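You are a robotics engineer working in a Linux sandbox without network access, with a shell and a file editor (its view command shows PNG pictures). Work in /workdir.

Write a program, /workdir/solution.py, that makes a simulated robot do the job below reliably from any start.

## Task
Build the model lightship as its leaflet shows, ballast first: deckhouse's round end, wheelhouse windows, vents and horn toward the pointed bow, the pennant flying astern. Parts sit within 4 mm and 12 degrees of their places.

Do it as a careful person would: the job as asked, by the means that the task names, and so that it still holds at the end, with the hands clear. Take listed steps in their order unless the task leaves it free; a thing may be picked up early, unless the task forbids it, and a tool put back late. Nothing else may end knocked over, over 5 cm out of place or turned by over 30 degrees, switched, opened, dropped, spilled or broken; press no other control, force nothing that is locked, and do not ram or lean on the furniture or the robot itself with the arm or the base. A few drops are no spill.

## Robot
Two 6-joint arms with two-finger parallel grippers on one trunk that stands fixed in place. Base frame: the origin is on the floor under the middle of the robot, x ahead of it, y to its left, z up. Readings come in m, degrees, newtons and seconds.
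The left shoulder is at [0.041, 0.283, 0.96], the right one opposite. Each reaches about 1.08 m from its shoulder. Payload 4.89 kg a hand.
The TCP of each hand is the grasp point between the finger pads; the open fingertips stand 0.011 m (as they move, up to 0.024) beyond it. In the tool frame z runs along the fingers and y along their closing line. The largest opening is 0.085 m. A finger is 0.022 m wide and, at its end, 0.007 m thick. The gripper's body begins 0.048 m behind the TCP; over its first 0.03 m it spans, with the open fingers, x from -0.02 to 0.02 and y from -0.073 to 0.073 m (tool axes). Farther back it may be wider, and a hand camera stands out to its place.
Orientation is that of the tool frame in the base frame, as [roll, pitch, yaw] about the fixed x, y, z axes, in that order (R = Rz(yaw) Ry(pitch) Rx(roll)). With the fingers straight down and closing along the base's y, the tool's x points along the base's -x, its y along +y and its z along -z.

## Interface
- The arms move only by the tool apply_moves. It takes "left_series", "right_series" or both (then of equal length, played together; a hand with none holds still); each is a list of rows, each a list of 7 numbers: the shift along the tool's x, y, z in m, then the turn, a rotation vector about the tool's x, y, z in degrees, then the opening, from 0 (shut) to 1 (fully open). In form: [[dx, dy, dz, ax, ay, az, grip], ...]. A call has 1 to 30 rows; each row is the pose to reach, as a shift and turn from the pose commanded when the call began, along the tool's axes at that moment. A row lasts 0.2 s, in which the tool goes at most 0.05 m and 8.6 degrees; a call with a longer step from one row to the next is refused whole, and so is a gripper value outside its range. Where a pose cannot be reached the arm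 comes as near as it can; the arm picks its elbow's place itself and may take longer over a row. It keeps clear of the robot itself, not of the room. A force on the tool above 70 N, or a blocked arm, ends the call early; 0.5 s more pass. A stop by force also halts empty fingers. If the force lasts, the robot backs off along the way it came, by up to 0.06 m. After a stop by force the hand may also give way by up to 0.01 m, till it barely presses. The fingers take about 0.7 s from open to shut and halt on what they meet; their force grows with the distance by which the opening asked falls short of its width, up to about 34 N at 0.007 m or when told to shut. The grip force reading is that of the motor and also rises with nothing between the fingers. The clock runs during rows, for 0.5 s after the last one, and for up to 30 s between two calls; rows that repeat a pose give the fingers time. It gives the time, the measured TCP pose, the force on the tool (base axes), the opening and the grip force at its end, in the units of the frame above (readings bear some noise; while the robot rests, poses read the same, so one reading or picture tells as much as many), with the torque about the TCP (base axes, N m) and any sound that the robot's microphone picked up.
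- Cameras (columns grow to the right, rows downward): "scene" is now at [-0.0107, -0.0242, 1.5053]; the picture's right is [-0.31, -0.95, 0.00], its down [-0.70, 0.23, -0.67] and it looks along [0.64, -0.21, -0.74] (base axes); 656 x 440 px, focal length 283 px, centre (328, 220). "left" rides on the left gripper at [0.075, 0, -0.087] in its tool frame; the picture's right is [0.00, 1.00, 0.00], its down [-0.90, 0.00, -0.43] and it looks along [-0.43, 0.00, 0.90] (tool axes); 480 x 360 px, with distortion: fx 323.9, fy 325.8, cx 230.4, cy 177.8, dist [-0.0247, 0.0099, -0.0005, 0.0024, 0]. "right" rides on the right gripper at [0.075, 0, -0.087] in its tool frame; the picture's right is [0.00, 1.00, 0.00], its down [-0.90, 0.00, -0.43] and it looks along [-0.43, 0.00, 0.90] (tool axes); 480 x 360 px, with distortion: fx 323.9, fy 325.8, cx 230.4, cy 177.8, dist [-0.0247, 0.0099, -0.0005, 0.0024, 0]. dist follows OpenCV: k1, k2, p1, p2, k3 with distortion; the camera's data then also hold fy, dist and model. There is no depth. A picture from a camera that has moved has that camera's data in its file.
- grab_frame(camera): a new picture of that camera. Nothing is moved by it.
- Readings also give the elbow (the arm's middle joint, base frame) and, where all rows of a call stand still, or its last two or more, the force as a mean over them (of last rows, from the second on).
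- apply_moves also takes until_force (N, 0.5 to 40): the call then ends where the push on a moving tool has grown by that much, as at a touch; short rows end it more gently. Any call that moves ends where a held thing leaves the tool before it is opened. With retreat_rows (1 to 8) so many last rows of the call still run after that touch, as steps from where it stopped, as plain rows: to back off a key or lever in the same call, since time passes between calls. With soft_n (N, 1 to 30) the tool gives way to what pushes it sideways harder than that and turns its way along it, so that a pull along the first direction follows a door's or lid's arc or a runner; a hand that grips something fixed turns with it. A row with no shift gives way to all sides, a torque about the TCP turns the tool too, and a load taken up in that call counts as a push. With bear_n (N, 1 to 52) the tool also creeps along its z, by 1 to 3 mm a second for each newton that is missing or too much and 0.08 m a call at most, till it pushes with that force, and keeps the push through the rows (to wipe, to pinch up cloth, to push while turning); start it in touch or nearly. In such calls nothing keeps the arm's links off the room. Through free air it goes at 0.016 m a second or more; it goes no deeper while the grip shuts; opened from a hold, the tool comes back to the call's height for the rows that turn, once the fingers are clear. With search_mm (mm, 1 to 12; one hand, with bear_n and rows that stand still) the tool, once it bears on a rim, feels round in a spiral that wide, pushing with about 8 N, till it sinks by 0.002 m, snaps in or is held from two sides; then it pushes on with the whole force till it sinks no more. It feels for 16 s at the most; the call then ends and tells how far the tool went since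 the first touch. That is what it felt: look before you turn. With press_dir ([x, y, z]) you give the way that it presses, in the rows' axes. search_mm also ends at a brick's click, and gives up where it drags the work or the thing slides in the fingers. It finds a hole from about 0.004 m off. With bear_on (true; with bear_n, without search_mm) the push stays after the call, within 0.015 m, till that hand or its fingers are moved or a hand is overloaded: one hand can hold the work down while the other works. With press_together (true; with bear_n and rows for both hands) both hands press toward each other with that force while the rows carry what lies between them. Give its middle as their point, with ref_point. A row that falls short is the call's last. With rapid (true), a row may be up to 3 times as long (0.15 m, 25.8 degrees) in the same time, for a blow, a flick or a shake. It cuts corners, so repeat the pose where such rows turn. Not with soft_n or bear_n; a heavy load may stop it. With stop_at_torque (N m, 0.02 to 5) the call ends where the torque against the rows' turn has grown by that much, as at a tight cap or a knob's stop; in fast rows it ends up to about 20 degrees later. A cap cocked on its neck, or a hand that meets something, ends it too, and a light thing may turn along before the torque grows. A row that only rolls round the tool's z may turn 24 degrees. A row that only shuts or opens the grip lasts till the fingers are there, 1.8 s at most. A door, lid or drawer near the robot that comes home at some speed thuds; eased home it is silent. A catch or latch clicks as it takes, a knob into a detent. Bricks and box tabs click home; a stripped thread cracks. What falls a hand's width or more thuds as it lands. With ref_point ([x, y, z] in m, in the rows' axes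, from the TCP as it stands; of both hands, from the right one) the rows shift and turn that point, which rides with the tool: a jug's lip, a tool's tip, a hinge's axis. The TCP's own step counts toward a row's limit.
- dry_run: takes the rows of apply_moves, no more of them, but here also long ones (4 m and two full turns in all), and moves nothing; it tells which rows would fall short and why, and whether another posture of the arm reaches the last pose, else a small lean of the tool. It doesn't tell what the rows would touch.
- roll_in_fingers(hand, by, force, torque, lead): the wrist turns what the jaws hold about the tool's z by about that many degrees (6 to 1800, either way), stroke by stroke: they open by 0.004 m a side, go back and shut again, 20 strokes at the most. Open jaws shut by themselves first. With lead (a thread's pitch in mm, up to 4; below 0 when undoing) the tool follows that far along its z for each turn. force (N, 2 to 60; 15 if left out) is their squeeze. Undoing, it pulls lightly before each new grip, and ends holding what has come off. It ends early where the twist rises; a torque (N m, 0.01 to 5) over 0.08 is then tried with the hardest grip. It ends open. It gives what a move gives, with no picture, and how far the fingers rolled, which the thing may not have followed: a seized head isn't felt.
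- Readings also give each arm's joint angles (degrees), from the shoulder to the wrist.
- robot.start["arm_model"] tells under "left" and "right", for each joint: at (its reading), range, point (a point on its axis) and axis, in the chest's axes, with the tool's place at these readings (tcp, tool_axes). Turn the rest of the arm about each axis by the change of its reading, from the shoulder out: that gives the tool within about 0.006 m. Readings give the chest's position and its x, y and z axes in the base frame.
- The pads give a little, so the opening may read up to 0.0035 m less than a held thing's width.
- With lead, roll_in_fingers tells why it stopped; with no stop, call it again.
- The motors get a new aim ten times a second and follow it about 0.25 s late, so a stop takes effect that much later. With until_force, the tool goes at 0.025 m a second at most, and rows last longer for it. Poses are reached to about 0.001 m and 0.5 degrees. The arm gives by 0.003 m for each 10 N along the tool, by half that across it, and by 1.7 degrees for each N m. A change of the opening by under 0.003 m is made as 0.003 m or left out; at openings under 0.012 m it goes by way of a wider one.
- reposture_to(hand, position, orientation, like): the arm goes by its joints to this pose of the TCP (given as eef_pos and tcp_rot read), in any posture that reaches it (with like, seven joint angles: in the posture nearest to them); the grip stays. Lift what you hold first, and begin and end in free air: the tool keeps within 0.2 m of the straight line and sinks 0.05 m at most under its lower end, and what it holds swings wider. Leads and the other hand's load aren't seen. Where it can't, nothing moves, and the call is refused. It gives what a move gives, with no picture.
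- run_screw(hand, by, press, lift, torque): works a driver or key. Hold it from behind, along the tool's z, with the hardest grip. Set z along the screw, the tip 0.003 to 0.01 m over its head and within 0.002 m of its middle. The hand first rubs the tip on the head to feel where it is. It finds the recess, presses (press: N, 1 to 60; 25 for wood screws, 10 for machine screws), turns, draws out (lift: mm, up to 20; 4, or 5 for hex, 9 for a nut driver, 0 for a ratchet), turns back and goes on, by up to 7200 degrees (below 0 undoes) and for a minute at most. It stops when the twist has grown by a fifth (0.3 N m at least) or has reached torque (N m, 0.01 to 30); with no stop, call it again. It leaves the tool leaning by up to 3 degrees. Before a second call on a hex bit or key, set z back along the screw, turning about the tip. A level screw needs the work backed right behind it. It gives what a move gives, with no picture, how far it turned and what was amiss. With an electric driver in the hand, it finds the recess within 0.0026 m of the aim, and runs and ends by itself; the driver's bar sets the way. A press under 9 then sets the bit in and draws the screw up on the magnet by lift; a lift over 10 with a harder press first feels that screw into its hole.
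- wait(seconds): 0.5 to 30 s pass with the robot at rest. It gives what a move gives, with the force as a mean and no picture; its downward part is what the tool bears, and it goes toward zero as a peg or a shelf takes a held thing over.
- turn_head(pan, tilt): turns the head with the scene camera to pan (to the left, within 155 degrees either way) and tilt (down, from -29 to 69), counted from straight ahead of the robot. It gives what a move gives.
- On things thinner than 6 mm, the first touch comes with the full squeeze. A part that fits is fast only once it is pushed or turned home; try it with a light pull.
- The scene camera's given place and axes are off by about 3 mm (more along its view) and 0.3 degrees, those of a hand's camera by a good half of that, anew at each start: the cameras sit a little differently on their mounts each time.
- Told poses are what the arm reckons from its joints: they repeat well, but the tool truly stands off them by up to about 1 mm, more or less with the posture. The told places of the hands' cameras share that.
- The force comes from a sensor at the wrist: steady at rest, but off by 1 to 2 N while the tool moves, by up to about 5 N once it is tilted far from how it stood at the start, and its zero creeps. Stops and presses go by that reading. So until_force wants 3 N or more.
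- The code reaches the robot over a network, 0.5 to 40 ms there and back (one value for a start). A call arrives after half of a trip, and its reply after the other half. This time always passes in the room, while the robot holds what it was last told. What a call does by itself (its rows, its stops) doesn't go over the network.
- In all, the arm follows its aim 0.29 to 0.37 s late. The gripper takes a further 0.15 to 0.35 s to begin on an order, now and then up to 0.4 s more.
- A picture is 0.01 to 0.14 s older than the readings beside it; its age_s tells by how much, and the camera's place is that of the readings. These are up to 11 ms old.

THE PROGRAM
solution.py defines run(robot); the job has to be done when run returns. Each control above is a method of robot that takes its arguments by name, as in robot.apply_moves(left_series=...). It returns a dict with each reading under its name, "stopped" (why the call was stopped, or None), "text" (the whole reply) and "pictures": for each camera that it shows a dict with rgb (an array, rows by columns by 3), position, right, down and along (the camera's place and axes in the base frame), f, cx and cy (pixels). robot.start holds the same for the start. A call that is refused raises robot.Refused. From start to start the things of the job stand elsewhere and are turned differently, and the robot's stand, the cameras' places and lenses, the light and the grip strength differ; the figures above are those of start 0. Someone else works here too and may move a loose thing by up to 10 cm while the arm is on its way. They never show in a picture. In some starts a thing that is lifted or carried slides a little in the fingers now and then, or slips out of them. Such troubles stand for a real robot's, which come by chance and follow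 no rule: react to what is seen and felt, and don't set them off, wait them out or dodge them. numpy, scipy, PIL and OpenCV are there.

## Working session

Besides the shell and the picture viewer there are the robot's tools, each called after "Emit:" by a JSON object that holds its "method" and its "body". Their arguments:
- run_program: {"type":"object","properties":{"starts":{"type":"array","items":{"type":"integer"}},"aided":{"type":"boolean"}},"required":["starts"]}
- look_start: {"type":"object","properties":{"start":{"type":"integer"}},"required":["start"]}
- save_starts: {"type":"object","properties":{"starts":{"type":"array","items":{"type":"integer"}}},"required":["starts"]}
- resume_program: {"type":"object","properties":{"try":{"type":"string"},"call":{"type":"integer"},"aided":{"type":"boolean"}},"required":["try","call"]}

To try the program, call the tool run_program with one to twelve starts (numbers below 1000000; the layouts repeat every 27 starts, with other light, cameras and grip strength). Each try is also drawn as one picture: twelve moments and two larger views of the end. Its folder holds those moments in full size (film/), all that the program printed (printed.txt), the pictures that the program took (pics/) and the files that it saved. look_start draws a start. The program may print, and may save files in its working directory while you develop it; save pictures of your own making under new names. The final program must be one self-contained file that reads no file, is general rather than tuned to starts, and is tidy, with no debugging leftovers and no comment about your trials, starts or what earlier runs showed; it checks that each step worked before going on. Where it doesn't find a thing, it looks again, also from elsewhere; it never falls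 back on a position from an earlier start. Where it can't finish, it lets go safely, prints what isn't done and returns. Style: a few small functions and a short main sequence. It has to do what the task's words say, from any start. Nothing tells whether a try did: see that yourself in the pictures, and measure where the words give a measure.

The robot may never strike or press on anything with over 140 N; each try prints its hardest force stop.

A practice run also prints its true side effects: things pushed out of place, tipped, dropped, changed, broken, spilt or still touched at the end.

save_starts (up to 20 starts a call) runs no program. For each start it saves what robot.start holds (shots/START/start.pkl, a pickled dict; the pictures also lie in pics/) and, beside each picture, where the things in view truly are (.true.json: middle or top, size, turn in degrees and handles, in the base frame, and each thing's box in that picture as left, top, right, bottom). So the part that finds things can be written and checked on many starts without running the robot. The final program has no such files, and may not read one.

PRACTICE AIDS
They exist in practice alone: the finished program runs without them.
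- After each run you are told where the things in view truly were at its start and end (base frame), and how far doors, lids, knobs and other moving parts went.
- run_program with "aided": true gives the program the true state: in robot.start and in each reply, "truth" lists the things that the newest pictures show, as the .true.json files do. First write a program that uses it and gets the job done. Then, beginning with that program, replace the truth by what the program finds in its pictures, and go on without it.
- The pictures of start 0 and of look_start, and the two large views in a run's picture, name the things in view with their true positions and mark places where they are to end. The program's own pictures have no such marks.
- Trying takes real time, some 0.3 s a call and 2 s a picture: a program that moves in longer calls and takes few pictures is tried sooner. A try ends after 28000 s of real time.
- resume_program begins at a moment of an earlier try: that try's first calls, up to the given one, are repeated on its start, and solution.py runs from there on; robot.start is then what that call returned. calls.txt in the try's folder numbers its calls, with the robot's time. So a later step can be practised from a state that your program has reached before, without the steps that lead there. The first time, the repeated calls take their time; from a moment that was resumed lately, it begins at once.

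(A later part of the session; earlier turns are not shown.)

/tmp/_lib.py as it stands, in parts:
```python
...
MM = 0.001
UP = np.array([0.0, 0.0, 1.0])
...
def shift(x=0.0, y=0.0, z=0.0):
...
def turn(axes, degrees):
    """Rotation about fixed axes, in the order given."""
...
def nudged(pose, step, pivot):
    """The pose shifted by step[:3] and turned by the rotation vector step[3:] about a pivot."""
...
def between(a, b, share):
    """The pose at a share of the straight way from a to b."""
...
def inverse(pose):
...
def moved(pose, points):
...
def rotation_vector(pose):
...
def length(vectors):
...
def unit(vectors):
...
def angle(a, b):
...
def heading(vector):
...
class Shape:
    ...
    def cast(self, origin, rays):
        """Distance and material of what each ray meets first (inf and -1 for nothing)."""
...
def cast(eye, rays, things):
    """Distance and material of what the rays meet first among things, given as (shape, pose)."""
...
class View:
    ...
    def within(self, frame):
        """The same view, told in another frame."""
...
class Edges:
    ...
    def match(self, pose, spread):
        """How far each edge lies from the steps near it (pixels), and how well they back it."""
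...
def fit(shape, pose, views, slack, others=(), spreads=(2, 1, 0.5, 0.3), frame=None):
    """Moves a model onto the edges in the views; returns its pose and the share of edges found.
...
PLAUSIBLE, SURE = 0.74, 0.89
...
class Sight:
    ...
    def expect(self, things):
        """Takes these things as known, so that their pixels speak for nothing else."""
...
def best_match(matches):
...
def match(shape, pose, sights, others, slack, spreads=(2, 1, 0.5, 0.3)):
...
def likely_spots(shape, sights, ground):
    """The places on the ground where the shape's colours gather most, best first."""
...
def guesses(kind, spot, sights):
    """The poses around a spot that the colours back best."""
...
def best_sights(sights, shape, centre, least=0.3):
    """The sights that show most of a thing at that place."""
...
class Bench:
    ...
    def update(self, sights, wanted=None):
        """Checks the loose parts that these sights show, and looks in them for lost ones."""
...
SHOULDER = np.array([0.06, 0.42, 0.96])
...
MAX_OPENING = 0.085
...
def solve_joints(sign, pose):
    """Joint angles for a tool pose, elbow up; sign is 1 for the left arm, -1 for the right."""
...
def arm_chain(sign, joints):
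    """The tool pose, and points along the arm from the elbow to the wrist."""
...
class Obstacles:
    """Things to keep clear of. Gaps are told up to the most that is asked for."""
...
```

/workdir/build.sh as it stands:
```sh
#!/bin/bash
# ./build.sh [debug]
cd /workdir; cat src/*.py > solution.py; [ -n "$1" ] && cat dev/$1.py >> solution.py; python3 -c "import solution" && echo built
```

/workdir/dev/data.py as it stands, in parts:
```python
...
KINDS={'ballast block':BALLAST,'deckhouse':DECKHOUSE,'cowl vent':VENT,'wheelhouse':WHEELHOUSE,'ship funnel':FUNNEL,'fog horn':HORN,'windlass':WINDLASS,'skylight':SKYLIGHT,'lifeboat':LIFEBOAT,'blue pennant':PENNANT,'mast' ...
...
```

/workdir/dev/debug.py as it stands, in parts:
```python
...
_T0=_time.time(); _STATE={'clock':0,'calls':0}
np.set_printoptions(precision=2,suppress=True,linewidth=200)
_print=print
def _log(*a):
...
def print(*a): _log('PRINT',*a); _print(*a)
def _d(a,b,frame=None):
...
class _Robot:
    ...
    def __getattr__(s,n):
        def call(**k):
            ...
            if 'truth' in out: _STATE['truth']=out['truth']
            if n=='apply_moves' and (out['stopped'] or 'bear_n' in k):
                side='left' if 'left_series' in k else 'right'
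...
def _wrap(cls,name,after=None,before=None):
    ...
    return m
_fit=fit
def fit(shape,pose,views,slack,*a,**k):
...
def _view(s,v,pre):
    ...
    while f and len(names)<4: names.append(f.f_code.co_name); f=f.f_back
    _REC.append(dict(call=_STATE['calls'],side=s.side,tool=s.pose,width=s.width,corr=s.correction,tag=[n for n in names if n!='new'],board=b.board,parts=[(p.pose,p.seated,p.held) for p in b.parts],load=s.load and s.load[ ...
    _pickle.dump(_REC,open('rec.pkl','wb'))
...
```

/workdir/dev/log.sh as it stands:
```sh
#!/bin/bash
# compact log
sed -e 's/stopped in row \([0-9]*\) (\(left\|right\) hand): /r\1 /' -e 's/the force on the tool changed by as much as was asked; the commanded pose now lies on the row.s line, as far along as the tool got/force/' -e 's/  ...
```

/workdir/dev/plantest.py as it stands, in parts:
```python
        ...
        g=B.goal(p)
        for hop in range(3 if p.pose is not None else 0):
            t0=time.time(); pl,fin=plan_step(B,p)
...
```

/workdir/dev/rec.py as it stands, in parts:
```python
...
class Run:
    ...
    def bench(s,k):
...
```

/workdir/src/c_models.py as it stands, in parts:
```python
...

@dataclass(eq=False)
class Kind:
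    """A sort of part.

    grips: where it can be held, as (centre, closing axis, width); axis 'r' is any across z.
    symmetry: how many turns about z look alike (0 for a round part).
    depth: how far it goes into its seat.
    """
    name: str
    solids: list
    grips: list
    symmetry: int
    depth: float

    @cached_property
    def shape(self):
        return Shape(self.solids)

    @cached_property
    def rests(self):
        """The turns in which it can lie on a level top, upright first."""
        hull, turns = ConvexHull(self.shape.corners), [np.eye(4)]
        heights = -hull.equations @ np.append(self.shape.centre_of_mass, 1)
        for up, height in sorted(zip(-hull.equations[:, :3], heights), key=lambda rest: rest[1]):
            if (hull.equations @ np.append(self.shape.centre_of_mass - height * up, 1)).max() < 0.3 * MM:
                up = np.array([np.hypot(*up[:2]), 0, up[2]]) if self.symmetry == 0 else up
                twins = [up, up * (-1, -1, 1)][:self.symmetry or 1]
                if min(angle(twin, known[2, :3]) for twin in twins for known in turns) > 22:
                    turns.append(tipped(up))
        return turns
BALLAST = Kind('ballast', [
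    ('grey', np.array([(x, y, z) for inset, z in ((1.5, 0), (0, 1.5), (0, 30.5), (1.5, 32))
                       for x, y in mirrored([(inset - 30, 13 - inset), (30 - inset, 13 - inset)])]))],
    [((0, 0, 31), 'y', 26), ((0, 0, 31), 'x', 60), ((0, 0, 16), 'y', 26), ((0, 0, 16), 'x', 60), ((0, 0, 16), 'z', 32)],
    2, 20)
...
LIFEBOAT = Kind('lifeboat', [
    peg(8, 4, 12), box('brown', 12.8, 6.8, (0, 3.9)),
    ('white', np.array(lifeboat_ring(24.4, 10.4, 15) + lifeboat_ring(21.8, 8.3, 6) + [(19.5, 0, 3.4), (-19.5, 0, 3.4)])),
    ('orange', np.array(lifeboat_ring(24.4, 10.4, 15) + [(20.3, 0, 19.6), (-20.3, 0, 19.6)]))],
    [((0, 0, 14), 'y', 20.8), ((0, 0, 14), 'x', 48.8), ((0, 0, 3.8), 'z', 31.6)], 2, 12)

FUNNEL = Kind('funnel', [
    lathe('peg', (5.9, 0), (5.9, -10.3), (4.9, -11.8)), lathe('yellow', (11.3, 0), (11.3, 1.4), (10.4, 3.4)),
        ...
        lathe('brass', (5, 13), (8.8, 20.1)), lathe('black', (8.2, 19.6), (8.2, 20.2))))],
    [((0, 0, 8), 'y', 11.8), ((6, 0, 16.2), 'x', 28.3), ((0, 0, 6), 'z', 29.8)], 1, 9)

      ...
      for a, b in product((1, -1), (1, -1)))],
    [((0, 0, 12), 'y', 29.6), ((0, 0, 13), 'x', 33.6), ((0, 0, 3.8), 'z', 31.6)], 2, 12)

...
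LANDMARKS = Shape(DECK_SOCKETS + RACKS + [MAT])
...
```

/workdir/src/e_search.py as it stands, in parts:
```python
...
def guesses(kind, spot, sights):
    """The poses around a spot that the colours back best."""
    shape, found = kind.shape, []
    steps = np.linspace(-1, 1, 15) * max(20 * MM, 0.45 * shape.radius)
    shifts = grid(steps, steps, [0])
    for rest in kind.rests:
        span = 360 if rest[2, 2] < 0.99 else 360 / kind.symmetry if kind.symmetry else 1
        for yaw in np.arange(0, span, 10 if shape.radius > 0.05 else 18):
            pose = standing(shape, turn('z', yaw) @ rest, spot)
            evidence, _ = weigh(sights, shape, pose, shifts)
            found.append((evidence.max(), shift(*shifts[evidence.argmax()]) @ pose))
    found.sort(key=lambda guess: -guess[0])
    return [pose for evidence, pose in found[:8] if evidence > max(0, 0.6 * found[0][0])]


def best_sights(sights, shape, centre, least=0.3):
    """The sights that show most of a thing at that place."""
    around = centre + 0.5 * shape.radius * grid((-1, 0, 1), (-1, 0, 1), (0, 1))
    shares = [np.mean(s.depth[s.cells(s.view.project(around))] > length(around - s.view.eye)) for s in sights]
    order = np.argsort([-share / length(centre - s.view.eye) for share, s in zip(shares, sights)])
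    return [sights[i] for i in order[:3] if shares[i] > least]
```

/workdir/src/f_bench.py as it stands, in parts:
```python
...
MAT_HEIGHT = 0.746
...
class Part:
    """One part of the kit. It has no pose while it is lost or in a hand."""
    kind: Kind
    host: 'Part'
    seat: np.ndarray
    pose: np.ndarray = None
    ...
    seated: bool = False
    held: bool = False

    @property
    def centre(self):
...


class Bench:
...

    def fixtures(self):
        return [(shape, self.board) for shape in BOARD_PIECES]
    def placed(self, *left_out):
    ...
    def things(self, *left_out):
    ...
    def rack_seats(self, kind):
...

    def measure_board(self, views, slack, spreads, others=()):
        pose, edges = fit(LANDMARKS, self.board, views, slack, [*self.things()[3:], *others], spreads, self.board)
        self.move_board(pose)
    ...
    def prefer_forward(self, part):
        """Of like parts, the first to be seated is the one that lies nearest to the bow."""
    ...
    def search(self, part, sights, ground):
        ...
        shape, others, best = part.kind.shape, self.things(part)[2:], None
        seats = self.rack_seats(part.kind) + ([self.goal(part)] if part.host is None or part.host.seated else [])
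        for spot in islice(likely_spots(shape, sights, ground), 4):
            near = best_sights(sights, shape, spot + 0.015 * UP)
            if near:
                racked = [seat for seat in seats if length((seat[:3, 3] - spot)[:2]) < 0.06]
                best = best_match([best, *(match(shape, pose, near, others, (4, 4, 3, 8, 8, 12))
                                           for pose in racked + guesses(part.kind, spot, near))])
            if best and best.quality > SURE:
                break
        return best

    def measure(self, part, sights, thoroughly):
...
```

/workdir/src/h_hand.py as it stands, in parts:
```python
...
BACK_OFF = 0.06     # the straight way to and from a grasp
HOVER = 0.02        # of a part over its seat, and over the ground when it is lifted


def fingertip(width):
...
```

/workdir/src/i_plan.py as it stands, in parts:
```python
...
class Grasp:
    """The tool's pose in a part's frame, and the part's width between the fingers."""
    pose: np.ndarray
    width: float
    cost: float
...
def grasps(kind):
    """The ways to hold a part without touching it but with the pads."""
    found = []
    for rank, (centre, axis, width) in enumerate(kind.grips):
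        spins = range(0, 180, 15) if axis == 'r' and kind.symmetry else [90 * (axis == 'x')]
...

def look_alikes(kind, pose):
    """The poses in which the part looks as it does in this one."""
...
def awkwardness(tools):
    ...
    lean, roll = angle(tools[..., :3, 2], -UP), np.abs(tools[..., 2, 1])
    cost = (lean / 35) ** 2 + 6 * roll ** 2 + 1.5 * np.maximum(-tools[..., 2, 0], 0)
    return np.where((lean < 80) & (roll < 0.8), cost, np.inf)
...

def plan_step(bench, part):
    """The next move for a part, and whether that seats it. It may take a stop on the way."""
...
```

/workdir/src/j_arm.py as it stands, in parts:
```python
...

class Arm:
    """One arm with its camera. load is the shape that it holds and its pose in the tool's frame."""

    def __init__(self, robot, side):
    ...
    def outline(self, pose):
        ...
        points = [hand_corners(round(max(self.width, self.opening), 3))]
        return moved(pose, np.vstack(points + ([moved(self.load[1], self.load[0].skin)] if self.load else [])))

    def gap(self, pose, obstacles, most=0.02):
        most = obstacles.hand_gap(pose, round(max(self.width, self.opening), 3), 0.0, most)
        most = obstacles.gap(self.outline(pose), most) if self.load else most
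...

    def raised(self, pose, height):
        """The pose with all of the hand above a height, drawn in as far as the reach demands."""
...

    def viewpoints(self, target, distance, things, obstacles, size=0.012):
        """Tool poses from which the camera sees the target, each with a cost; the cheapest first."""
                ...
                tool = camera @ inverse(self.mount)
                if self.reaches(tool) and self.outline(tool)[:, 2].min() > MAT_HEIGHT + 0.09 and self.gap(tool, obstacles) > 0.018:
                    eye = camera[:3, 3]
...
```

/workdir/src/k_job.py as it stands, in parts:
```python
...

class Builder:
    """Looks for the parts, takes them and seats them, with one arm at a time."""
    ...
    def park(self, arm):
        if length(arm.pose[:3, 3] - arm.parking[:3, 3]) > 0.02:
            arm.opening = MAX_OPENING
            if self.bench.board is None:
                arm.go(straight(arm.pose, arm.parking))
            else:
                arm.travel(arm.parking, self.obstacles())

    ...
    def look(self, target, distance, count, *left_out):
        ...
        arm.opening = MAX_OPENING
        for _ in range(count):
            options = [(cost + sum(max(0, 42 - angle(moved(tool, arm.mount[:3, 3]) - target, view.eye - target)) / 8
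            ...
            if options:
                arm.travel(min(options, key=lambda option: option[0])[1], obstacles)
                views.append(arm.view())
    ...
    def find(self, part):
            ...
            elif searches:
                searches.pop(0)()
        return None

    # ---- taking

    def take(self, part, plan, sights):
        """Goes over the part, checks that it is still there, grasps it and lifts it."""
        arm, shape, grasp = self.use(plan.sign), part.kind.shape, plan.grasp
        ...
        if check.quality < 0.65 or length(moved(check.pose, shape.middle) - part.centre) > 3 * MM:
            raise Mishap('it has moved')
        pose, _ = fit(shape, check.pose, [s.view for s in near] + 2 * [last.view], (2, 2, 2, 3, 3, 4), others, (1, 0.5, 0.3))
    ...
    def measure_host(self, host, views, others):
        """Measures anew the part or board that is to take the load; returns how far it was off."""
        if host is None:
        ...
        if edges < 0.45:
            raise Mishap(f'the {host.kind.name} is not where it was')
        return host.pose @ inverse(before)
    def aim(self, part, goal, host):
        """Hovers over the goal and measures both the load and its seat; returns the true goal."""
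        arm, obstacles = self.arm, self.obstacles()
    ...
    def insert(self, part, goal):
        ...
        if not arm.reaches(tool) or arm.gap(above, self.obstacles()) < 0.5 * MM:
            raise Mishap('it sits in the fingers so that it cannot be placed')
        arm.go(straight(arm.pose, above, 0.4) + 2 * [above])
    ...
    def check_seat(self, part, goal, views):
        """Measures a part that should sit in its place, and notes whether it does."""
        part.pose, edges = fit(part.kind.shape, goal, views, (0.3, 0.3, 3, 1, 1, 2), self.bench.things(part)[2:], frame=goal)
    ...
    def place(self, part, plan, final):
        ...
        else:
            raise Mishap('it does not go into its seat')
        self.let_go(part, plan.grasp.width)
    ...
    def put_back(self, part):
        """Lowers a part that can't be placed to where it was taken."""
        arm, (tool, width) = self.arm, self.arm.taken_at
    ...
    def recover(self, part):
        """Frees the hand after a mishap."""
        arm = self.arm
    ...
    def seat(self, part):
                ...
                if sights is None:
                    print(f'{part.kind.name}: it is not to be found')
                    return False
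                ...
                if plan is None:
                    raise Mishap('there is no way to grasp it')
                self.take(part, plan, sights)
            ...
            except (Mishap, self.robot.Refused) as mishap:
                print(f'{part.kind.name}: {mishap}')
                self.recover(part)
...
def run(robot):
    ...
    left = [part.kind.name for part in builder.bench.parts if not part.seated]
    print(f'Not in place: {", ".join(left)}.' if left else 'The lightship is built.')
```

```bash
cd /workdir && export OMP_NUM_THREADS=1 && cp -r src /tmp/src_old && python3 - <<'E'
def sub(p,a,b,n=1):
    s=open(p).read(); assert s.count(a)>=1,(p,a); open(p,'w').write(s.replace(a,b))
p='src/c_models.py'
sub(p,"""    depth: how far it goes into its seat.
""","""    depth: how far it goes into its seat.
    rolls: whether it can roll between the pads, so that its peg should stay in sight.
""")
sub(p,"""    depth: float

""","""    depth: float
    rolls: bool = False

""")
sub(p,"((0, 0, 3.8), 'z', 31.6)], 2, 12)\n\nFUNNEL","((0, 0, 3.8), 'z', 31.6)], 2, 12, rolls=True)\n\nFUNNEL")
sub(p,"[((0, 0, 12), 'y', 29.6), ((0, 0, 13), 'x', 33.6),","[((0, 0, 17), 'x', 33.6), ((0, 0, 12), 'y', 29.6),")
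sub(p,"""[((0, 0, 8), 'y', 11.8), ((6, 0, 16.2), 'x', 28.3), ((0, 0, 6), 'z', 29.8)], 1, 9)""",
"""[((0, 0, 8), 'y', 11.8), ((6, 0, 16.2), 'x', 28.3), ((0, 0, 5), 'x', 11.8), ((19, 0, 16.2), 'z', 17.6),
     ((0, 0, 6), 'z', 29.8)], 1, 9)""")
p='src/f_bench.py'
sub(p,"""    def measure_board(self, views, slack, spreads, others=()):
        pose, edges = fit(LANDMARKS, self.board, views, slack, [*self.things()[3:], *others], spreads, self.board)""",
"""    def measure_board(self, views, slack, spreads):
        pose, edges = fit(LANDMARKS, self.board, views, slack, self.things()[3:], spreads, self.board)""")
sub(p,"""        seats = self.rack_seats(part.kind) + ([self.goal(part)] if part.host is None or part.host.seated else [])
        for spot in islice(likely_spots(shape, sights, ground), 4):
            near = best_sights(sights, shape, spot + 0.015 * UP)
            if near:
                racked = [seat for seat in seats if length((seat[:3, 3] - spot)[:2]) < 0.06]
                best = best_match([best, *(match(shape, pose, near, others, (4, 4, 3, 8, 8, 12))
                                           for pose in racked + guesses(part.kind, spot, near))])
            if best and best.quality > SURE:
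                break
        return best
""","""        if part.offered and (near := best_sights(sights, shape, moved(self.goal(part), shape.middle))):
            best = best_match(match(shape, shift(z=z) @ self.goal(part), near, others, (2, 2, 2, 4, 4, 4)) for z in (0, 7 * MM))
        for spot in islice(likely_spots(shape, sights, ground), 4):
            if (best is None or best.quality < SURE) and (near := best_sights(sights, shape, spot + 0.015 * UP)):
                racked = [seat for seat in self.rack_seats(part.kind) if length((seat[:3, 3] - spot)[:2]) < 0.06]
                best = best_match([best, *(match(shape, pose, near, others, (4, 4, 3, 8, 8, 12))
                                           for pose in racked + guesses(part.kind, spot, near))])
        if best and part.kind is BALLAST and best.pose[2, 2] < 0:
            best.pose = best.pose @ shift(z=shape.high[2]) @ turn('x', 180)
        return best
""")
sub(p,'''    """One part of the kit. It has no pose while it is lost or in a hand."""''','''    """One part of the kit. It has no pose while it is lost or in a hand.

    offered: whether it has been brought to its seat yet, with or without success.
    """''')
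sub(p,"""    held: bool = False
""","""    held: bool = False
    offered: bool = False
""")
sub(p,"""    def fixtures(self):""","""    def judge(self, part):
        \"\"\"Notes whether a part that has just been measured sits in its place.\"\"\"
        goal = self.goal(part)
        off = inverse(goal) @ part.pose
        span = 360 / (part.kind.symmetry or 360)
        twist = (heading(off[:3, 0]) + span / 2) % span - span / 2
        part.seated = (length(off[:2, 3]) < 3 * MM and -5 * MM < off[2, 3] < 2.5 * MM
                       and angle(off[:3, 2], UP) < 7 and abs(twist) < 8)
        if part.seated:
            part.pose = goal @ shift(*off[:2, 3]) @ turn('z', twist)
        return part.seated

    def fixtures(self):""")
p='src/h_hand.py'
sub(p,"""HOVER = 0.02        # of a part over its seat, and over the ground when it is lifted
""","""HOVER = 0.02        # of a part over its seat, and over the ground when it is lifted
HAND_EYE = np.array([0.075, 0, -0.087])
""")
p='src/i_plan.py'
sub(p,'''    """The tool's pose in a part's frame, and the part's width between the fingers."""
    pose: np.ndarray
''','''    """The tool's pose and the pinched point in a part's frame, and the part's width there."""
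    pose: np.ndarray
    centre: np.ndarray
''')
s=open(p).read()
a=s.index("    found = []\n    for rank"); b=s.index("def look_alikes")
s=s[:a]+'''    shape, found = kind.shape, []
    foot = shape.corners[shape.corners[:, 2] < shape.low[2] + 0.1 * MM] + 2 * MM * UP
    for rank, (centre, axis, width) in enumerate(kind.grips):
        centre, width = np.array(centre) * MM, width * MM
        spins = range(0, 180, 15) if axis == 'r' and kind.symmetry else [90 * (axis == 'x')]
        for spin, lean, flip in product(spins, range(0, 360, 15), (0, 180)):
            way = shift(*centre) @ turn('xz', (90 * (axis == 'z'), spin)) @ turn('zy', (flip, lean))
            for (depth, shallow), aside in product(((13, 0), (8, 0.6), (5, 2), (3, 5)), (0, -4, 4, -7, 7)):
                pose = way @ shift(aside * MM, 0, depth * MM - fingertip(width))
                if gap_to_boxes(moved(inverse(pose), shape.skin), hand_boxes(width + 2 * MM, PLAY), MM) > 0:
                    eye = moved(pose, HAND_EYE)
                    blind = kind.rolls and np.all(shape.cast(eye, unit(foot - eye))[0] < length(foot - eye) - 3 * MM)
                    found.append(Grasp(pose, centre, width, 0.8 * rank + shallow + 0.04 * aside ** 2 + 3.5 * blind))
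    return found


def distrust(kind, failed):
    """Makes a grasp that has failed, and those like it, less welcome."""
    for grasp in grasps(kind):
        if grasp.width == failed.width and angle(grasp.pose[:3, 2], failed.pose[:3, 2]) < 20:
            grasp.cost *= 1.3
    failed.cost += 0.5


'''+s[b:]
open(p,'w').write(s)

p='src/j_arm.py'
s=open(p).read()
s=s.replace('''class Arm:
    """One arm with its camera. load is the shape that it holds and its pose in the tool's frame."""
''','''@dataclass
class Load:
    """What a hand holds: its pose in the tool's frame, and where it was taken."""
    kind: Kind
    pose: np.ndarray
    grasp: Grasp
    source: np.ndarray

    def measure(self, views):
        """Measures how the part sits in the fingers, where it may have shifted, slid down or swung.

        One camera can hardly tell distances, so each of these is tried with little slack.
        """
        pinch, found = moved(self.pose, self.grasp.centre), []
        for x, z, swing, doubt in ((0, 0, 0, 0), (-2.5, 0, 0, 0.03), (2.5, 0, 0, 0.05), (0, 2.5, 0, 0.04),
                                   (0, 5, 0, 0.04), (0, 8, 0, 0.05), (0, 0, 0.12, 0.05), (0, 0, -0.12, 0.05)):
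            start = nudged(self.pose, np.array([x * MM, 0, z * MM, 0, swing, 0]), pinch)
            slack = (0.2 if z else 0.5, 0.3, 1 if z else 0.15, 2 if self.kind.rolls else 0.7, 0.6, 0.7)
            pose, edges = fit(self.kind.shape, start, views, slack, spreads=(1, 0.6, 0.3), frame=shift(*pinch))
            found.append((edges - doubt, pose))
        edges, pose = max(found, key=lambda result: result[0])
        if edges < 0.4:
            raise Mishap('it is askew in the fingers')
        self.pose = pose


class Arm:
    """One arm with its camera."""
''')
s=s.replace("[moved(self.load[1], self.load[0].skin)]","[moved(self.load.pose, self.load.kind.shape.skin)]")
a=s.index("    def raised(self"); b=s.index("    def viewpoints")
s=s[:a]+'''    def holds(self):
        return self.load is not None and self.width > self.load.grasp.width - 5 * MM

    def raised(self, pose, height):
        """The pose with all of the hand above a height."""
        return shift(z=max(0, height - self.outline(pose)[:, 2].min())) @ pose

    def drawn_in(self, pose):
        """The pose, nearer to the shoulder if the reach demands it."""
        inward = unit((SHOULDER * (1, self.sign, 1) - pose[:3, 3]) * (1, 1, 0))
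        return next(filter(self.reaches, (shift(*(inward * step)) @ pose for step in np.arange(0, 0.3, 0.02))), pose)

    def route(self, goal, obstacles, height):
        """How much room a way over that height lacks, its way up, and its way on to the goal."""
        ends = [self.drawn_in(self.raised(pose, height)) for pose in (self.pose, goal)]
        first, last = (solve_joints(self.sign, pose) for pose in ends)
        over = paced(lambda share: self.raised(arm_chain(self.sign, first + share * (last - first))[0], height))
        lack = 0.015 - min(self.gap(pose, obstacles) for pose in over)
        for low, high in zip((self.pose, goal), ends):
            gaps = [self.gap(between(low, high, share), obstacles) for share in np.linspace(0, 1, 8)]
            lack = max(lack, min(gaps[0], 0.008) - MM - min(gaps))
        return lack, straight(self.pose, ends[0]), over + straight(ends[1], goal)

    def travel(self, goal, obstacles, opening=None):
        """Goes to the goal over everything on the table. The fingers move only once the hand is up."""
        before, after = self.opening, self.opening if opening is None else min(opening, MAX_OPENING)
        self.opening, routes = after, []
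        for height in MAT_HEIGHT + np.array([0.09, 0.13, 0.17, 0.21, 0.25, 0.32]):
            routes.append(self.route(goal, obstacles, height))
            if routes[-1][0] <= 0:
                break
        _, up, onward = min(routes, key=lambda route: route[0])
        if after > before:
            self.opening = before
            self.go(up)
            self.opening, up = after, []
        self.go(up + onward)

'''+s[b:]
open(p,'w').write(s)
E
cat > /tmp/new_tail.py <<'E'
    # ---- taking

    def take(self, part, plan, sights):
        """Goes over the part, checks that it is still there, grasps it and lifts it."""
        arm, shape, grasp = self.use(plan.sign), part.kind.shape, plan.grasp
        _, _, backed_off = tool_way(part.kind, levelled(plan.source @ grasp.pose, grasp.width))
        arm.travel(backed_off, self.obstacles(), grasp.width + 2 * PLAY)
        last = arm.sight(arm.view(), self.bench)
        views = [sight.view for sight in self.bench.sights_of(part, sights)] + 2 * [last.view]
        others = self.bench.things(part)[2:]
        last.expect(self.bench.placed(part))
        check = match(shape, plan.source, [last], others, (2, 2, 1, 2, 2, 4))
        if check.quality < 0.65 or length(moved(check.pose, shape.middle) - part.centre) > 3 * MM:
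            raise Mishap('it has moved')
        pose, _ = fit(shape, check.pose, views, (2, 2, 2, 3, 3, 4), others, (1, 0.5, 0.3))
        tool, lifted, _ = tool_way(part.kind, levelled(pose @ grasp.pose, grasp.width))
        arm.slide(tool @ shift(z=-0.03))
        arm.go(straight(arm.pose, tool, 0.12) + [tool], until_force=10)
        off = moved(inverse(arm.pose), tool[:3, 3])
        arm.grip(0)
        if not -4 * MM < arm.width - grasp.width < 3 * MM:
            distrust(part.kind, grasp)
            raise Mishap(f'the fingers shut to {arm.width / MM:.0f} mm, not on it')
        part.last_seen, part.pose, part.held = part.centre, None, True
        arm.load = Load(part.kind, shift(off[0], 0, off[2]) @ inverse(grasp.pose), grasp, tool @ inverse(grasp.pose))
        arm.slide(lifted, 0.3)

    # ---- placing

    def view_load(self):
        """A view of the load and of what lies beyond it, with the tool's pose."""
        view = self.arm.view()
        if not self.arm.holds():
            raise Mishap('it has slipped out')
        return view, self.arm.pose

    def measure_host(self, host, views):
        """Measures anew the part or board that is to take the load; returns how far it was off."""
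        if host is None:
            before = self.bench.board
            self.bench.measure_board(views, (2, 2, 0.7, 0.1, 0.1, 0.3), (2, 1, 0.5, 0.3))
            return self.bench.board @ inverse(before)
        before = host.pose
        pose, edges = fit(host.kind.shape, before, views, (1.5, 1.5, 0.4, 0.5, 0.5, 1), self.bench.things(host)[2:])
        if edges < 0.45:
            raise Mishap(f'the {host.kind.name} is not where it was')
        host.pose = pose
        return pose @ inverse(before)

    def aim(self, goal, host):
        """Hovers over the goal and measures both the load and its seat; returns the true goal."""
        arm, load, obstacles = self.arm, self.arm.load, self.obstacles()
        _, hover, _ = tool_way(load.kind, goal @ inverse(load.pose))
        back = unit(hover[:3, 0] * (-1, -1, 0))
        asides = [shift(*(0.035 * way + 0.01 * UP)) @ hover for way in (back, np.cross(back, UP), np.cross(UP, back), -back)]
        views = []
        for tool in [pose for pose in asides if arm.reaches(pose) and arm.gap(pose, obstacles) > 0.008][:1] + [hover]:
            if views:
                arm.slide(tool)
            else:
                arm.travel(tool, obstacles)
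            views.append(self.view_load())
        load.measure([view.within(tool) for view, tool in views + views[-1:]])
        for view, tool in views:
            view.fingers.append((load.kind.shape, tool @ load.pose))
        return self.measure_host(host, [view for view, _ in views]) @ goal

    def lower(self, goal):
        """Lowers the load toward its goal until it bears; returns by how much it stays above it."""
        arm, depth = self.arm, self.arm.load.kind.depth * MM
        tool = goal @ inverse(arm.load.pose)
        above, below = shift(z=depth + 6 * MM) @ tool, shift(z=-6 * MM) @ tool
        if not arm.reaches(tool) or arm.gap(above, self.obstacles()) < 0.5 * MM:
            raise Mishap('it sits in the fingers so that it cannot be placed')
        arm.go(straight(arm.pose, above, 0.4) + 2 * [above])
        arm.follow(straight(arm.pose, below, 0.05), until_force=7)
        if 2 * MM < arm.pose[2, 3] - tool[2, 3] < depth - MM:
            arm.follow(straight(arm.pose, below, 0.05), until_force=14)
        return arm.pose[2, 3] - tool[2, 3]

    def insert(self, goal):
        """Lowers the load into its seat; where it meets the rim, feels for the seat around there."""
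        arm, load, highest = self.arm, self.arm.load, 0
        ahead = unit(arm.pose[:3, 0] * (1, 1, 0))
        for forth, aside in PROBES:
            left = self.lower(shift(*(1.7 * MM * (forth * ahead + aside * np.cross(UP, ahead)))) @ goal)
            highest = max(highest, left)
            if left < max(3.5 * MM, highest - 0.75 * load.kind.depth * MM):
                return
            arm.slide(shift(z=load.kind.depth * MM + HOVER - left) @ arm.pose, 0.3)
            view, tool = self.view_load()
            load.measure(2 * [view.within(tool)])
        distrust(load.kind, load.grasp)
        raise Mishap('it does not go into its seat')

    def let_go(self, part):
        arm, load = self.arm, self.arm.load
        part.pose, part.held, arm.load = arm.pose @ load.pose, False, None
        arm.grip(load.grasp.width + 2 * PLAY)
        arm.slide(arm.pose @ shift(z=-BACK_OFF), 0.4)

    def check_seat(self, part, views):
        """Measures a part that should sit in its place, and notes whether it does."""
        goal, play = self.bench.goal(part), 0.3 if len(views) == 1 else 1
        pose, edges = fit(part.kind.shape, goal, views, (play, play, 3, 1, 1, 2), self.bench.things(part)[2:])
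        part.pose, part.seated = pose, False
        return edges > 0.55 and self.bench.judge(part)

    def place(self, part, plan, final):
        goal = self.aim(plan.goal, part.host if final else None)
        part.offered = final
        self.insert(goal)
        self.let_go(part)
        if final and not self.check_seat(part, [self.arm.view()]):
            self.check_seat(part, self.look(part.centre, 0.2, 2, part))

    def put_back(self, part):
        """Lowers a part that can't be placed to where it was taken."""
        arm = self.arm
        arm.slide(shift(z=0.02) @ arm.pose, 0.3)
        arm.travel(tool_way(part.kind, arm.load.source @ inverse(arm.load.pose))[1], self.obstacles())
        self.lower(arm.load.source)
        self.let_go(part)

    def recover(self, part):
        """Frees the hand after a mishap."""
        arm = self.arm
        arm.settle()
        if arm.holds():
            with suppress(Mishap, self.robot.Refused):
                self.put_back(part)
        if arm.holds():
            arm.follow(straight(arm.pose, shift(z=MAT_HEIGHT - arm.pose[2, 3]) @ arm.pose, 0.1), until_force=4)
        if part.held:
            part.last_seen, part.held, arm.load = arm.pose[:3, 3] * (1, 1, 0) + MAT_HEIGHT * UP, False, None
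        arm.grip(max(arm.opening, arm.width + 2 * PLAY))
        arm.follow(straight(arm.pose, shift(z=0.04) @ arm.pose, 0.4))

    def advance(self, part):
        """Finds the part and moves it once: to its place, or to where it can be taken better."""
        sights = self.find(part)
        if not self.bench.judge(part):
            plan, final = plan_step(self.bench, part)
            if plan is None:
                raise Mishap('there is no way to grasp it')
            self.take(part, plan, sights)
            self.place(part, plan, final)

    def seat(self, part):
        """Brings one part to its place, trying anew after a mishap; tells whether it got there."""
        self.bench.prefer_forward(part)
        for _ in range(12):
            try:
                if not part.seated:
                    self.advance(part)
            except Lost:
                print(f'{part.kind.name}: it is not to be found')
                break
            except (Mishap, self.robot.Refused) as mishap:
                print(f'{part.kind.name}: {mishap}')
                self.recover(part)
        return part.seated


def run(robot):
    builder = Builder(robot)
    builder.locate_board()
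    builder.survey()
    for part in builder.bench.parts:
        if not builder.seat(part):
            break
    for arm in builder.arms.values():
        builder.park(arm)
    left = [part.kind.name for part in builder.bench.parts if not part.seated]
    print(f'Not in place: {", ".join(left)}.' if left else 'The lightship is built.')
E
python3 - <<'E'
p='/workdir/src/k_job.py'; s=open(p).read()
s=s[:s.index("    # ---- taking")]+open('/tmp/new_tail.py').read()
s=s.replace("""class Builder:""",'''PROBES = [(0, 0), (0, 0), (1, 0), (-1, 0), (0, 1), (0, -1), (0, 0), (2, 0), (-2, 0), (1, 1), (-1, -1), (1, -1), (-1, 1)]


class Lost(Exception):
    """A part is nowhere to be seen."""


class Builder:''')
s=s.replace("""            arm.opening = MAX_OPENING
            if self.bench.board is None:""","""            if self.bench.board is None:""").replace("arm.travel(arm.parking, self.obstacles())","arm.travel(arm.parking, self.obstacles(), MAX_OPENING)")
s=s.replace("""        arm.opening = MAX_OPENING
        for _ in range(count):""","""        for _ in range(count):""").replace("option[0])[1], obstacles)","option[0])[1], obstacles, MAX_OPENING)")
s=s.replace("""                searches.pop(0)()
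        return None""","""                searches.pop(0)()
        raise Lost""")
open(p,'w').write(s)
p='/workdir/src/j_arm.py'; s=open(p).read()
s=s.replace("""    def gap(self, pose, obstacles, most=0.02):
        most = obstacles.hand_gap(pose, round(max(self.width, self.opening), 3), 0.0, most)""","""    def gap(self, pose, obstacles, opening=0.0):
        most = obstacles.hand_gap(pose, round(max(self.width, self.opening, opening), 3), 0.0, 0.02)""")
s=s.replace("self.gap(tool, obstacles) > 0.018","self.gap(tool, obstacles, MAX_OPENING) > 0.018")
open(p,'w').write(s)
E
python3 - <<'E'
import sys,time; sys.path.insert(0,'/workdir/dev')
from data import *
for k in KINDS.values():
    t=time.time(); print(k.name,len(grasps(k)),f'{time.time()-t:.1f}s',[r[2,:3].round(1).tolist() for r in k.rests[1:]])
for g in grasps(LIFEBOAT):
    if g.cost<4.5 and g.pose[2,2]<-.6 and g.width<.03 and abs(moved(inverse(g.pose),g.centre)[0])<1e-4 and g.pose[1,1]>0: print(f'{g.cost:.1f}',g.pose[2,:3])
E
```

```text
ballast 4800 0.4s [[0.0, -1.0, 0.0], [0.0, 0.0, -1.0], [-1.0, -0.0, 0.0]]
deckhouse 3407 1.5s [[0.0, 0.0, -1.0], [0.0, 1.0, 0.0], [0.0, -1.0, 0.0], [1.0, 0.0, 0.0], [-1.0, -0.0, 0.0]]
cowl vent 8968 1.5s [[-1.0, 0.0, 0.0], [0.3, 0.9, 0.0], [0.3, -0.9, 0.0], [1.0, -0.0, 0.0], [0.8, -0.6, 0.0], [0.8, 0.6, 0.0], [-0.5, 0.9, 0.2], [-0.5, -0.9, 0.2]]
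wheelhouse 3610 0.7s [[-1.0, 0.0, 0.1], [1.0, 0.0, 0.1], [-0.0, -0.0, -1.0], [0.0, 1.0, 0.1], [0.0, -1.0, 0.1], [0.0, 0.7, 0.7], [0.0, -0.7, 0.7]]
funnel 1856 0.3s [[1.0, 0.0, -0.0], [0.0, 0.0, -1.0]]
fog horn 2900 0.4s [[0.1, 1.0, 0.0], [0.1, -1.0, 0.0], [0.2, -0.3, -0.9], [0.2, 0.3, -0.9], [-0.7, 0.0, 0.7], [-0.6, 0.5, 0.6], [-0.6, -0.5, 0.6], [1.0, 0.0, 0.2], [-1.0, 0.0, -0.0]]
windlass 3262 0.4s [[1.0, 0.0, -0.1], [0.0, -1.0, -0.0], [0.0, -0.8, 0.5], [0.0, 0.0, -1.0]]
skylight 2880 0.3s [[0.0, -0.5, -0.9], [0.0, 1.0, 0.1], [0.0, -0.8, 0.6], [1.0, 0.0, 0.1], [0.7, 0.0, 0.7]]
lifeboat 2880 0.4s [[0.0, 1.0, 0.2], [0.0, -0.4, -0.9], [-0.8, -0.0, 0.6]]
pennant 1748 0.1s [[0.0, 1.0, 0.0], [0.0, -1.0, 0.0], [-1.0, 0.0, 0.0], [-0.8, -0.6, -0.1], [-0.8, 0.6, -0.1], [0.9, 0.0, 0.4], [0.4, 0.0, -0.9], [-0.0, 0.0, -1.0]]
mast 1418 0.3s [[1.0, 0.0, 0.0], [0.0, 0.0, -1.0]]
lantern 2880 0.3s [[1.0, 0.0, 0.0], [0.7, 0.0, -0.7], [0.0, 0.0, -1.0]]
0.0 [-0.71  0.   -0.71]
0.6 [-0.71  0.   -0.71]
2.0 [-0.71  0.   -0.71]
0.0 [-0.5   0.   -0.87]
0.6 [-0.5   0.   -0.87]
2.0 [-0.5   0.   -0.87]
0.0 [-0.26  0.   -0.97]
4.1 [-0.26  0.   -0.97]
3.5 [-0.  0. -1.]
4.1 [-0.  0. -1.]
3.5 [ 0.26  0.   -0.97]
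4.1 [ 0.26  0.   -0.97]
3.5 [ 0.5   0.   -0.87]
4.1 [ 0.5   0.   -0.87]
3.5 [ 0.71  0.   -0.71]
4.1 [ 0.71  0.   -0.71]
```

```bash
cd /workdir && export OMP_NUM_THREADS=1 && cat > /tmp/sub.py <<'E'
def sub(p,a,b):
    p='/workdir/'+p; s=open(p).read(); assert s.count(a)>=1,(p,a); open(p,'w').write(s.replace(a,b))
def between(p,a,b,new):
    p='/workdir/'+p; s=open(p).read(); i=s.index(a); j=s.index(b,i) if b else len(s); open(p,'w').write(s[:i]+new+s[j:])
E
cp /tmp/sub.py dev/sub.py; python3 - <<'E'
exec(open('/workdir/dev/sub.py').read())
sub('src/c_models.py',"""[((0, 0, 8), 'y', 11.8), ((6, 0, 16.2), 'x', 28.3), ((0, 0, 5), 'x', 11.8), ((19, 0, 16.2), 'z', 17.6),
     ((0, 0, 6), 'z', 29.8)], 1, 9)""","""[((0, 0, 8), 'y', 11.8), *(((6, y, 16.2), 'x', 28.3) for y in (0, 2.5, -2.5)),
     *(((0, y, 5), 'x', 11.8) for y in (2.5, -2.5)), ((19, 0, 16.2), 'z', 17.6), ((0, 0, 6), 'z', 29.8)], 1, 9)""")
sub('src/i_plan.py',"0.8 * rank + shallow","0.8 * min(rank, 3) + shallow")
between('src/i_plan.py',"def plan_step",None,'''def plan_detour(source, goal, halts):
    """The first of three moves that lead to the goal, or else any move that sets the part more upright."""
    lasts = [halt for halt in halts if plan_move(goal, halt, 12)]
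    firsts = [(halt, plan) for halt in halts if (plan := plan_move(source, halt, 22))]
    firsts.sort(key=lambda first: first[1].cost - 20 * first[0].poses[0, 2, 2])
    for halt, plan in firsts:
        if any(plan_move(halt, last, 17) for last in lasts):
            return plan
    return next((plan for _, plan in firsts if length((plan.goal - plan.source)[:3, 3]) > 0.05), None)


def plan_step(bench, part):
    """The next move for a part, and whether that seats it. It may take a stop on the way."""
    obstacles = Obstacles(bench.things(part))
    source, goal = (Station(part.kind, pose, obstacles) for pose in (part.pose, bench.goal(part)))
    direct = best = plan_move(source, goal, 14)
    limit = direct.cost - 2 if direct else 20
    halts = [Station(part.kind, pose, obstacles) for pose in stops(bench, part, obstacles)] if limit > 6 else []
    for halt in halts:
        first = plan_move(source, halt, limit)
        second = first and plan_move(goal, halt, limit)
        if second:
            best, limit = first, max(first.cost, second.cost) - 1
    return best or plan_detour(source, goal, halts), direct is not None and best is direct


''')
sub('dev/plantest.py',"range(3 if","range(4 if")
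E
python3 dev/plantest.py 0 1 2 3 4 5 6 7 8 9 10 11 12 13 > /tmp/a.txt & python3 dev/plantest.py 14 15 16 17 18 19 20 21 22 23 24 25 26 > /tmp/b.txt; wait; cat /tmp/a.txt /tmp/b.txt
```

```text
0 47s last L4.4/15,15 | boat_ R7.0/13,13 [12s]->[-10, -171, 7] | boat_ L9.5/47,30 [7s]->[-10, -175, 12] | boat R4.1/15,15 | ouse_ R5.4/41,45 | horn_ R9.8/4,4 [6s]->[-9, -165, 7] | horn_ R12.6/59,30 [6s]->[-300, -120, 20] | horn L4.5/30,30 | nant L4.8/15,15 | ight L2.0/15,15 [3s]->[-237, -120, 20] | ight L2.4/0,0
1 9s boat R4.1/15,15 | ouse_ R7.0/40,45 | horn_ R1.2/1,1 [3s]->[0, -175, 9] | horn_ R5.8/44,0 | nant L6.5/15,15
2 8s vent L4.7/0,0 | boat L4.2/15,15 | horn_ R2.8/16,16 [3s]->[0, -176, 9] | horn_ R5.7/44,0
3 7s boat R4.1/15,15 | horn_ R6.2/44,0 | ight R8.0/15,15
4 11s vent_ R15.3/29,60 [3s]->[30, -175, 12] | vent R1.0/0,0 | boat L4.1/15,15 | horn_ R5.7/43,0 | ight_ R6.8/55,30 [3s]->[-10, -175, 12] | ight L1.9/0,0
5 26s boat_ R6.2/13,13 [12s]->[-12, -172, 7] | boat_ L9.0/17,60 [7s]->[-10, -175, 12] | boat L4.1/15,15 | horn_ R1.0/2,2 [4s]->[0, -176, 9] | horn_ L5.8/44,0
6 11s boat L4.1/15,15 | horn_ R5.8/43,0 [2s]->[-90, -120, 20] | horn L1.8/0,0 | ight_ R2.7/14,14 [4s]->[-10, -172, 12] | ight_ L4.5/46,0
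7 4s boat R4.2/15,15 | horn_ R6.2/44,0 | nant L4.1/0,0
8 8s boat L4.5/15,15 | horn_ R1.2/1,1 [4s]->[0, -176, 9] | horn_ L5.8/44,0 | ight L4.0/15,15
9 19s boat L1.5/0,0 [5s]->[-160, -120, 20] | boat R4.1/15,15 | horn_ R13.1/60,30 | tern_ L5.2/44,45
10 38s boat L4.2/15,15 | horn_ L5.2/7,7 [19s]->[-3, -166, 6] | horn_ L14.0/60,30
11 7s boat L4.1/15,15 | horn_ R1.1/1,1 [2s]->[0, -174, 9] | horn_ R5.8/44,0
12 9s boat L1.6/0,0 [2s]->[-160, -120, 20] | boat L4.2/15,15 | horn_ R6.0/44,0
13 6s boat R8.4/15,15 | ouse_ R5.1/25,60 [2s]->[268, -120, 20] | ouse L0.4/0,0
14 11s last L4.1/15,15 | boat R4.1/15,15 | ight L4.6/15,15
15 11s vent R4.5/30,30 | boat R4.1/15,15 | horn_ R1.3/1,1 [3s]->[0, -175, 9] | horn_ R5.7/44,0 | ight L1.9/30,30 [3s]->[-10, -175, 12] | ight R1.9/0,0
16 9s boat L4.2/15,15 | horn_ R1.7/1,1 [3s]->[-2, -129, 9] | horn_ R6.2/44,0
17 25s boat L4.2/0,0 [2s]->[-160, -120, 20] | boat R4.1/15,15 | ouse_ R4.5/55,30 | horn_ R7.6/7,7 [8s]->[0, -177, 6] | horn_ R15.3/31,60 [9s]->[-300, -120, 20] | horn L4.4/30,30
18 8s boat L4.2/15,15 | horn_ R5.9/44,0 | nant R4.9/0,0
19 16s last L4.2/15,15 | boat L4.1/15,15 | ouse_ L6.2/40,45 [1s]->[268, -120, 20] | ouse R0.5/0,0 | horn_ R5.7/44,0 | nant R4.2/15,15 | lass R4.0/15,15 | ight_ L5.4/56,30 [4s]->[-237, -120, 20] | ight L2.4/0,0
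20 22s boat L4.0/15,15 | horn_ R4.2/7,7 [9s]->[-160, -177, 6] | horn_ L15.3/31,60 [8s]->[80, -120, 20] | horn L2.6/15,15
21 13s last L3.9/15,15 | boat R4.2/15,15 | horn_ R1.4/1,1 [2s]->[0, -174, 9] | horn_ R5.8/44,0 | ight L2.3/0,0 [4s]->[-237, -120, 20] | ight R2.3/0,0
22 33s boat L4.1/15,15 | nnel_ R2.4/0,0 [20s]->[-11, -151, 11] | nnel_ R5.7/30,60 | horn_ R13.5/60,30 [8s]->[-300, -120, 20] | horn L4.4/30,30
23 5s boat R6.5/30,30 | ouse_ R5.2/55,30 | horn_ R5.7/44,0 | nant L4.0/0,0
24 11s boat R4.1/15,15 | horn R8.0/22,15 [2s]->[-90, -120, 20] | horn R1.6/0,0 | ight L1.1/0,0 [5s]->[-237, -120, 20] | ight L2.3/0,0
25 19s vent_ R15.3/45,45 [10s]->[-230, -45, 12] | vent R1.2/0,0 | boat R4.1/15,15 | horn_ R7.6/44,0
26 29s boat R4.2/15,15 | horn_ R5.2/7,7 [12s]->[-11, -140, 6] | horn_ L13.9/16,75 | tern_ R5.3/44,45
```

```bash
cd /workdir && export OMP_NUM_THREADS=1 && python3 - <<'E'
exec(open('/workdir/dev/sub.py').read())
sub('src/i_plan.py',"+ 0.1 * MM] + 2 * MM * UP","+ 0.1 * MM] + 5 * MM * UP")
sub('src/i_plan.py',"1.5 * np.maximum(-tools[..., 2, 0], 0)","0.6 * np.maximum(-tools[..., 2, 0], 0)")
between('dev/debug.py',"_fit=fit","_REC=[]",'''_wrap(Builder,'take',lambda s,o,pre,part,plan,si:_STATE.update(nominal=s.arm.load.pose) or _log(f'   taken w{s.arm.width*1000:.1f}'))
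def _lm(s,o,pre,v):
    sh=s.kind.shape; _log('   load mid',(moved(s.pose,sh.middle)-moved(pre,sh.middle))*1000,'rot',np.degrees(rotation_vector(s.pose@inverse(pre))),f"e{_STATE['e'][-8]:.2f}/{max(_STATE['e'][-7:]):.2f}")
_wrap(Load,'measure',_lm,lambda s,v:s.pose)
_fit=fit
def fit(*a,**k):
    p,e=_fit(*a,**k); _STATE['e']=_STATE.get('e',[])[-10:]+[e]; return p,e
_wrap(Builder,'measure_host',lambda s,o,pre,h,v:h and _log(f"   host e{_STATE['e'][-1]:.2f}",_d(pre,h.pose)),lambda s,h,v:h and h.pose)
_wrap(Builder,'lower',lambda s,o,pre,goal:_log('   lower' if abs(o)<.0035 else '   MISS',_d(goal,s.arm.pose@s.arm.load.pose)))
_wrap(Bench,'judge',lambda s,o,pre,part:part.offered and _log('   seated' if o else '   NOT SEATED',part.kind.name,_d(s.goal(part),pre),f"e{_STATE['e'][-1]:.2f}"),lambda s,part:part.pose)
_wrap(Builder,'check_seat',lambda s,o,pre,part,v:o or _log('   CHECK FAILED',len(v),f"e{_STATE['e'][-1]:.2f}"))
def _route(s,o,pre,goal,ob,h):
    _STATE['lack']=min(_STATE['lack'],o[0]) if h>MAT_HEIGHT+.1 else o[0]
    if h>MAT_HEIGHT+.3 and _STATE['lack']>0: _log(f"   LACK {_STATE['lack']*1000:.1f}")
_wrap(Arm,'route',_route)
''')
sub('dev/debug.py',"s.load and s.load[1]","s.load and s.load.pose")
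sub('dev/debug.py',"precision=2","precision=1")
sub('dev/debug.py',"if n=='apply_moves' and (out['stopped'] or 'bear_n' in k):","if n=='apply_moves' and out['stopped'] and not ('as was asked' in out['stopped'] and k.get('until_force')==7):")
E
cat > dev/odd.sh <<'E'
#!/bin/bash
# only what is out of the ordinary, with the plan that it belongs to
for n in "$@"; do d=$(ls -d /workdir/runs/*start$n | tail -1); echo "== $n"
/workdir/dev/log.sh $(basename $d) 150 | awk '/PLAN/{plan=$0} /MISS|PRINT|NOT SEATED|CHECK|LACK|lost|stop:/{if(plan){print plan; plan=""} print}'; done
E
chmod +x dev/odd.sh; ./build.sh debug; python3 dev/plantest.py 1 3 5 13
```

```text
built
1 16s boat R4.1/30,30 | ouse_ R6.4/40,45 | horn_ R1.2/1,1 [4s]->[0, -175, 9] | horn_ R5.8/44,0 | nant L6.5/15,15
3 8s boat R4.2/30,30 | horn_ R6.2/44,0 | ight R8.0/15,15
5 28s boat_ L5.8/13,13 [12s]->[-10, -179, 7] | boat_ R11.1/17,60 [8s]->[-160, -120, 20] | boat L4.5/0,0 | horn_ R0.9/2,2 [4s]->[0, -176, 9] | horn_ L5.8/44,0
13 8s boat L6.8/0,0 [2s]->[-160, -120, 20] | boat L4.6/0,0 | ouse_ R4.7/25,60 [2s]->[268, -120, 20] | ouse L0.4/0,0
```

```bash
cd /workdir && sed -i 's/3.5 \* blind/5 * blind/' src/i_plan.py && ./build.sh debug
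```

```text
built
```

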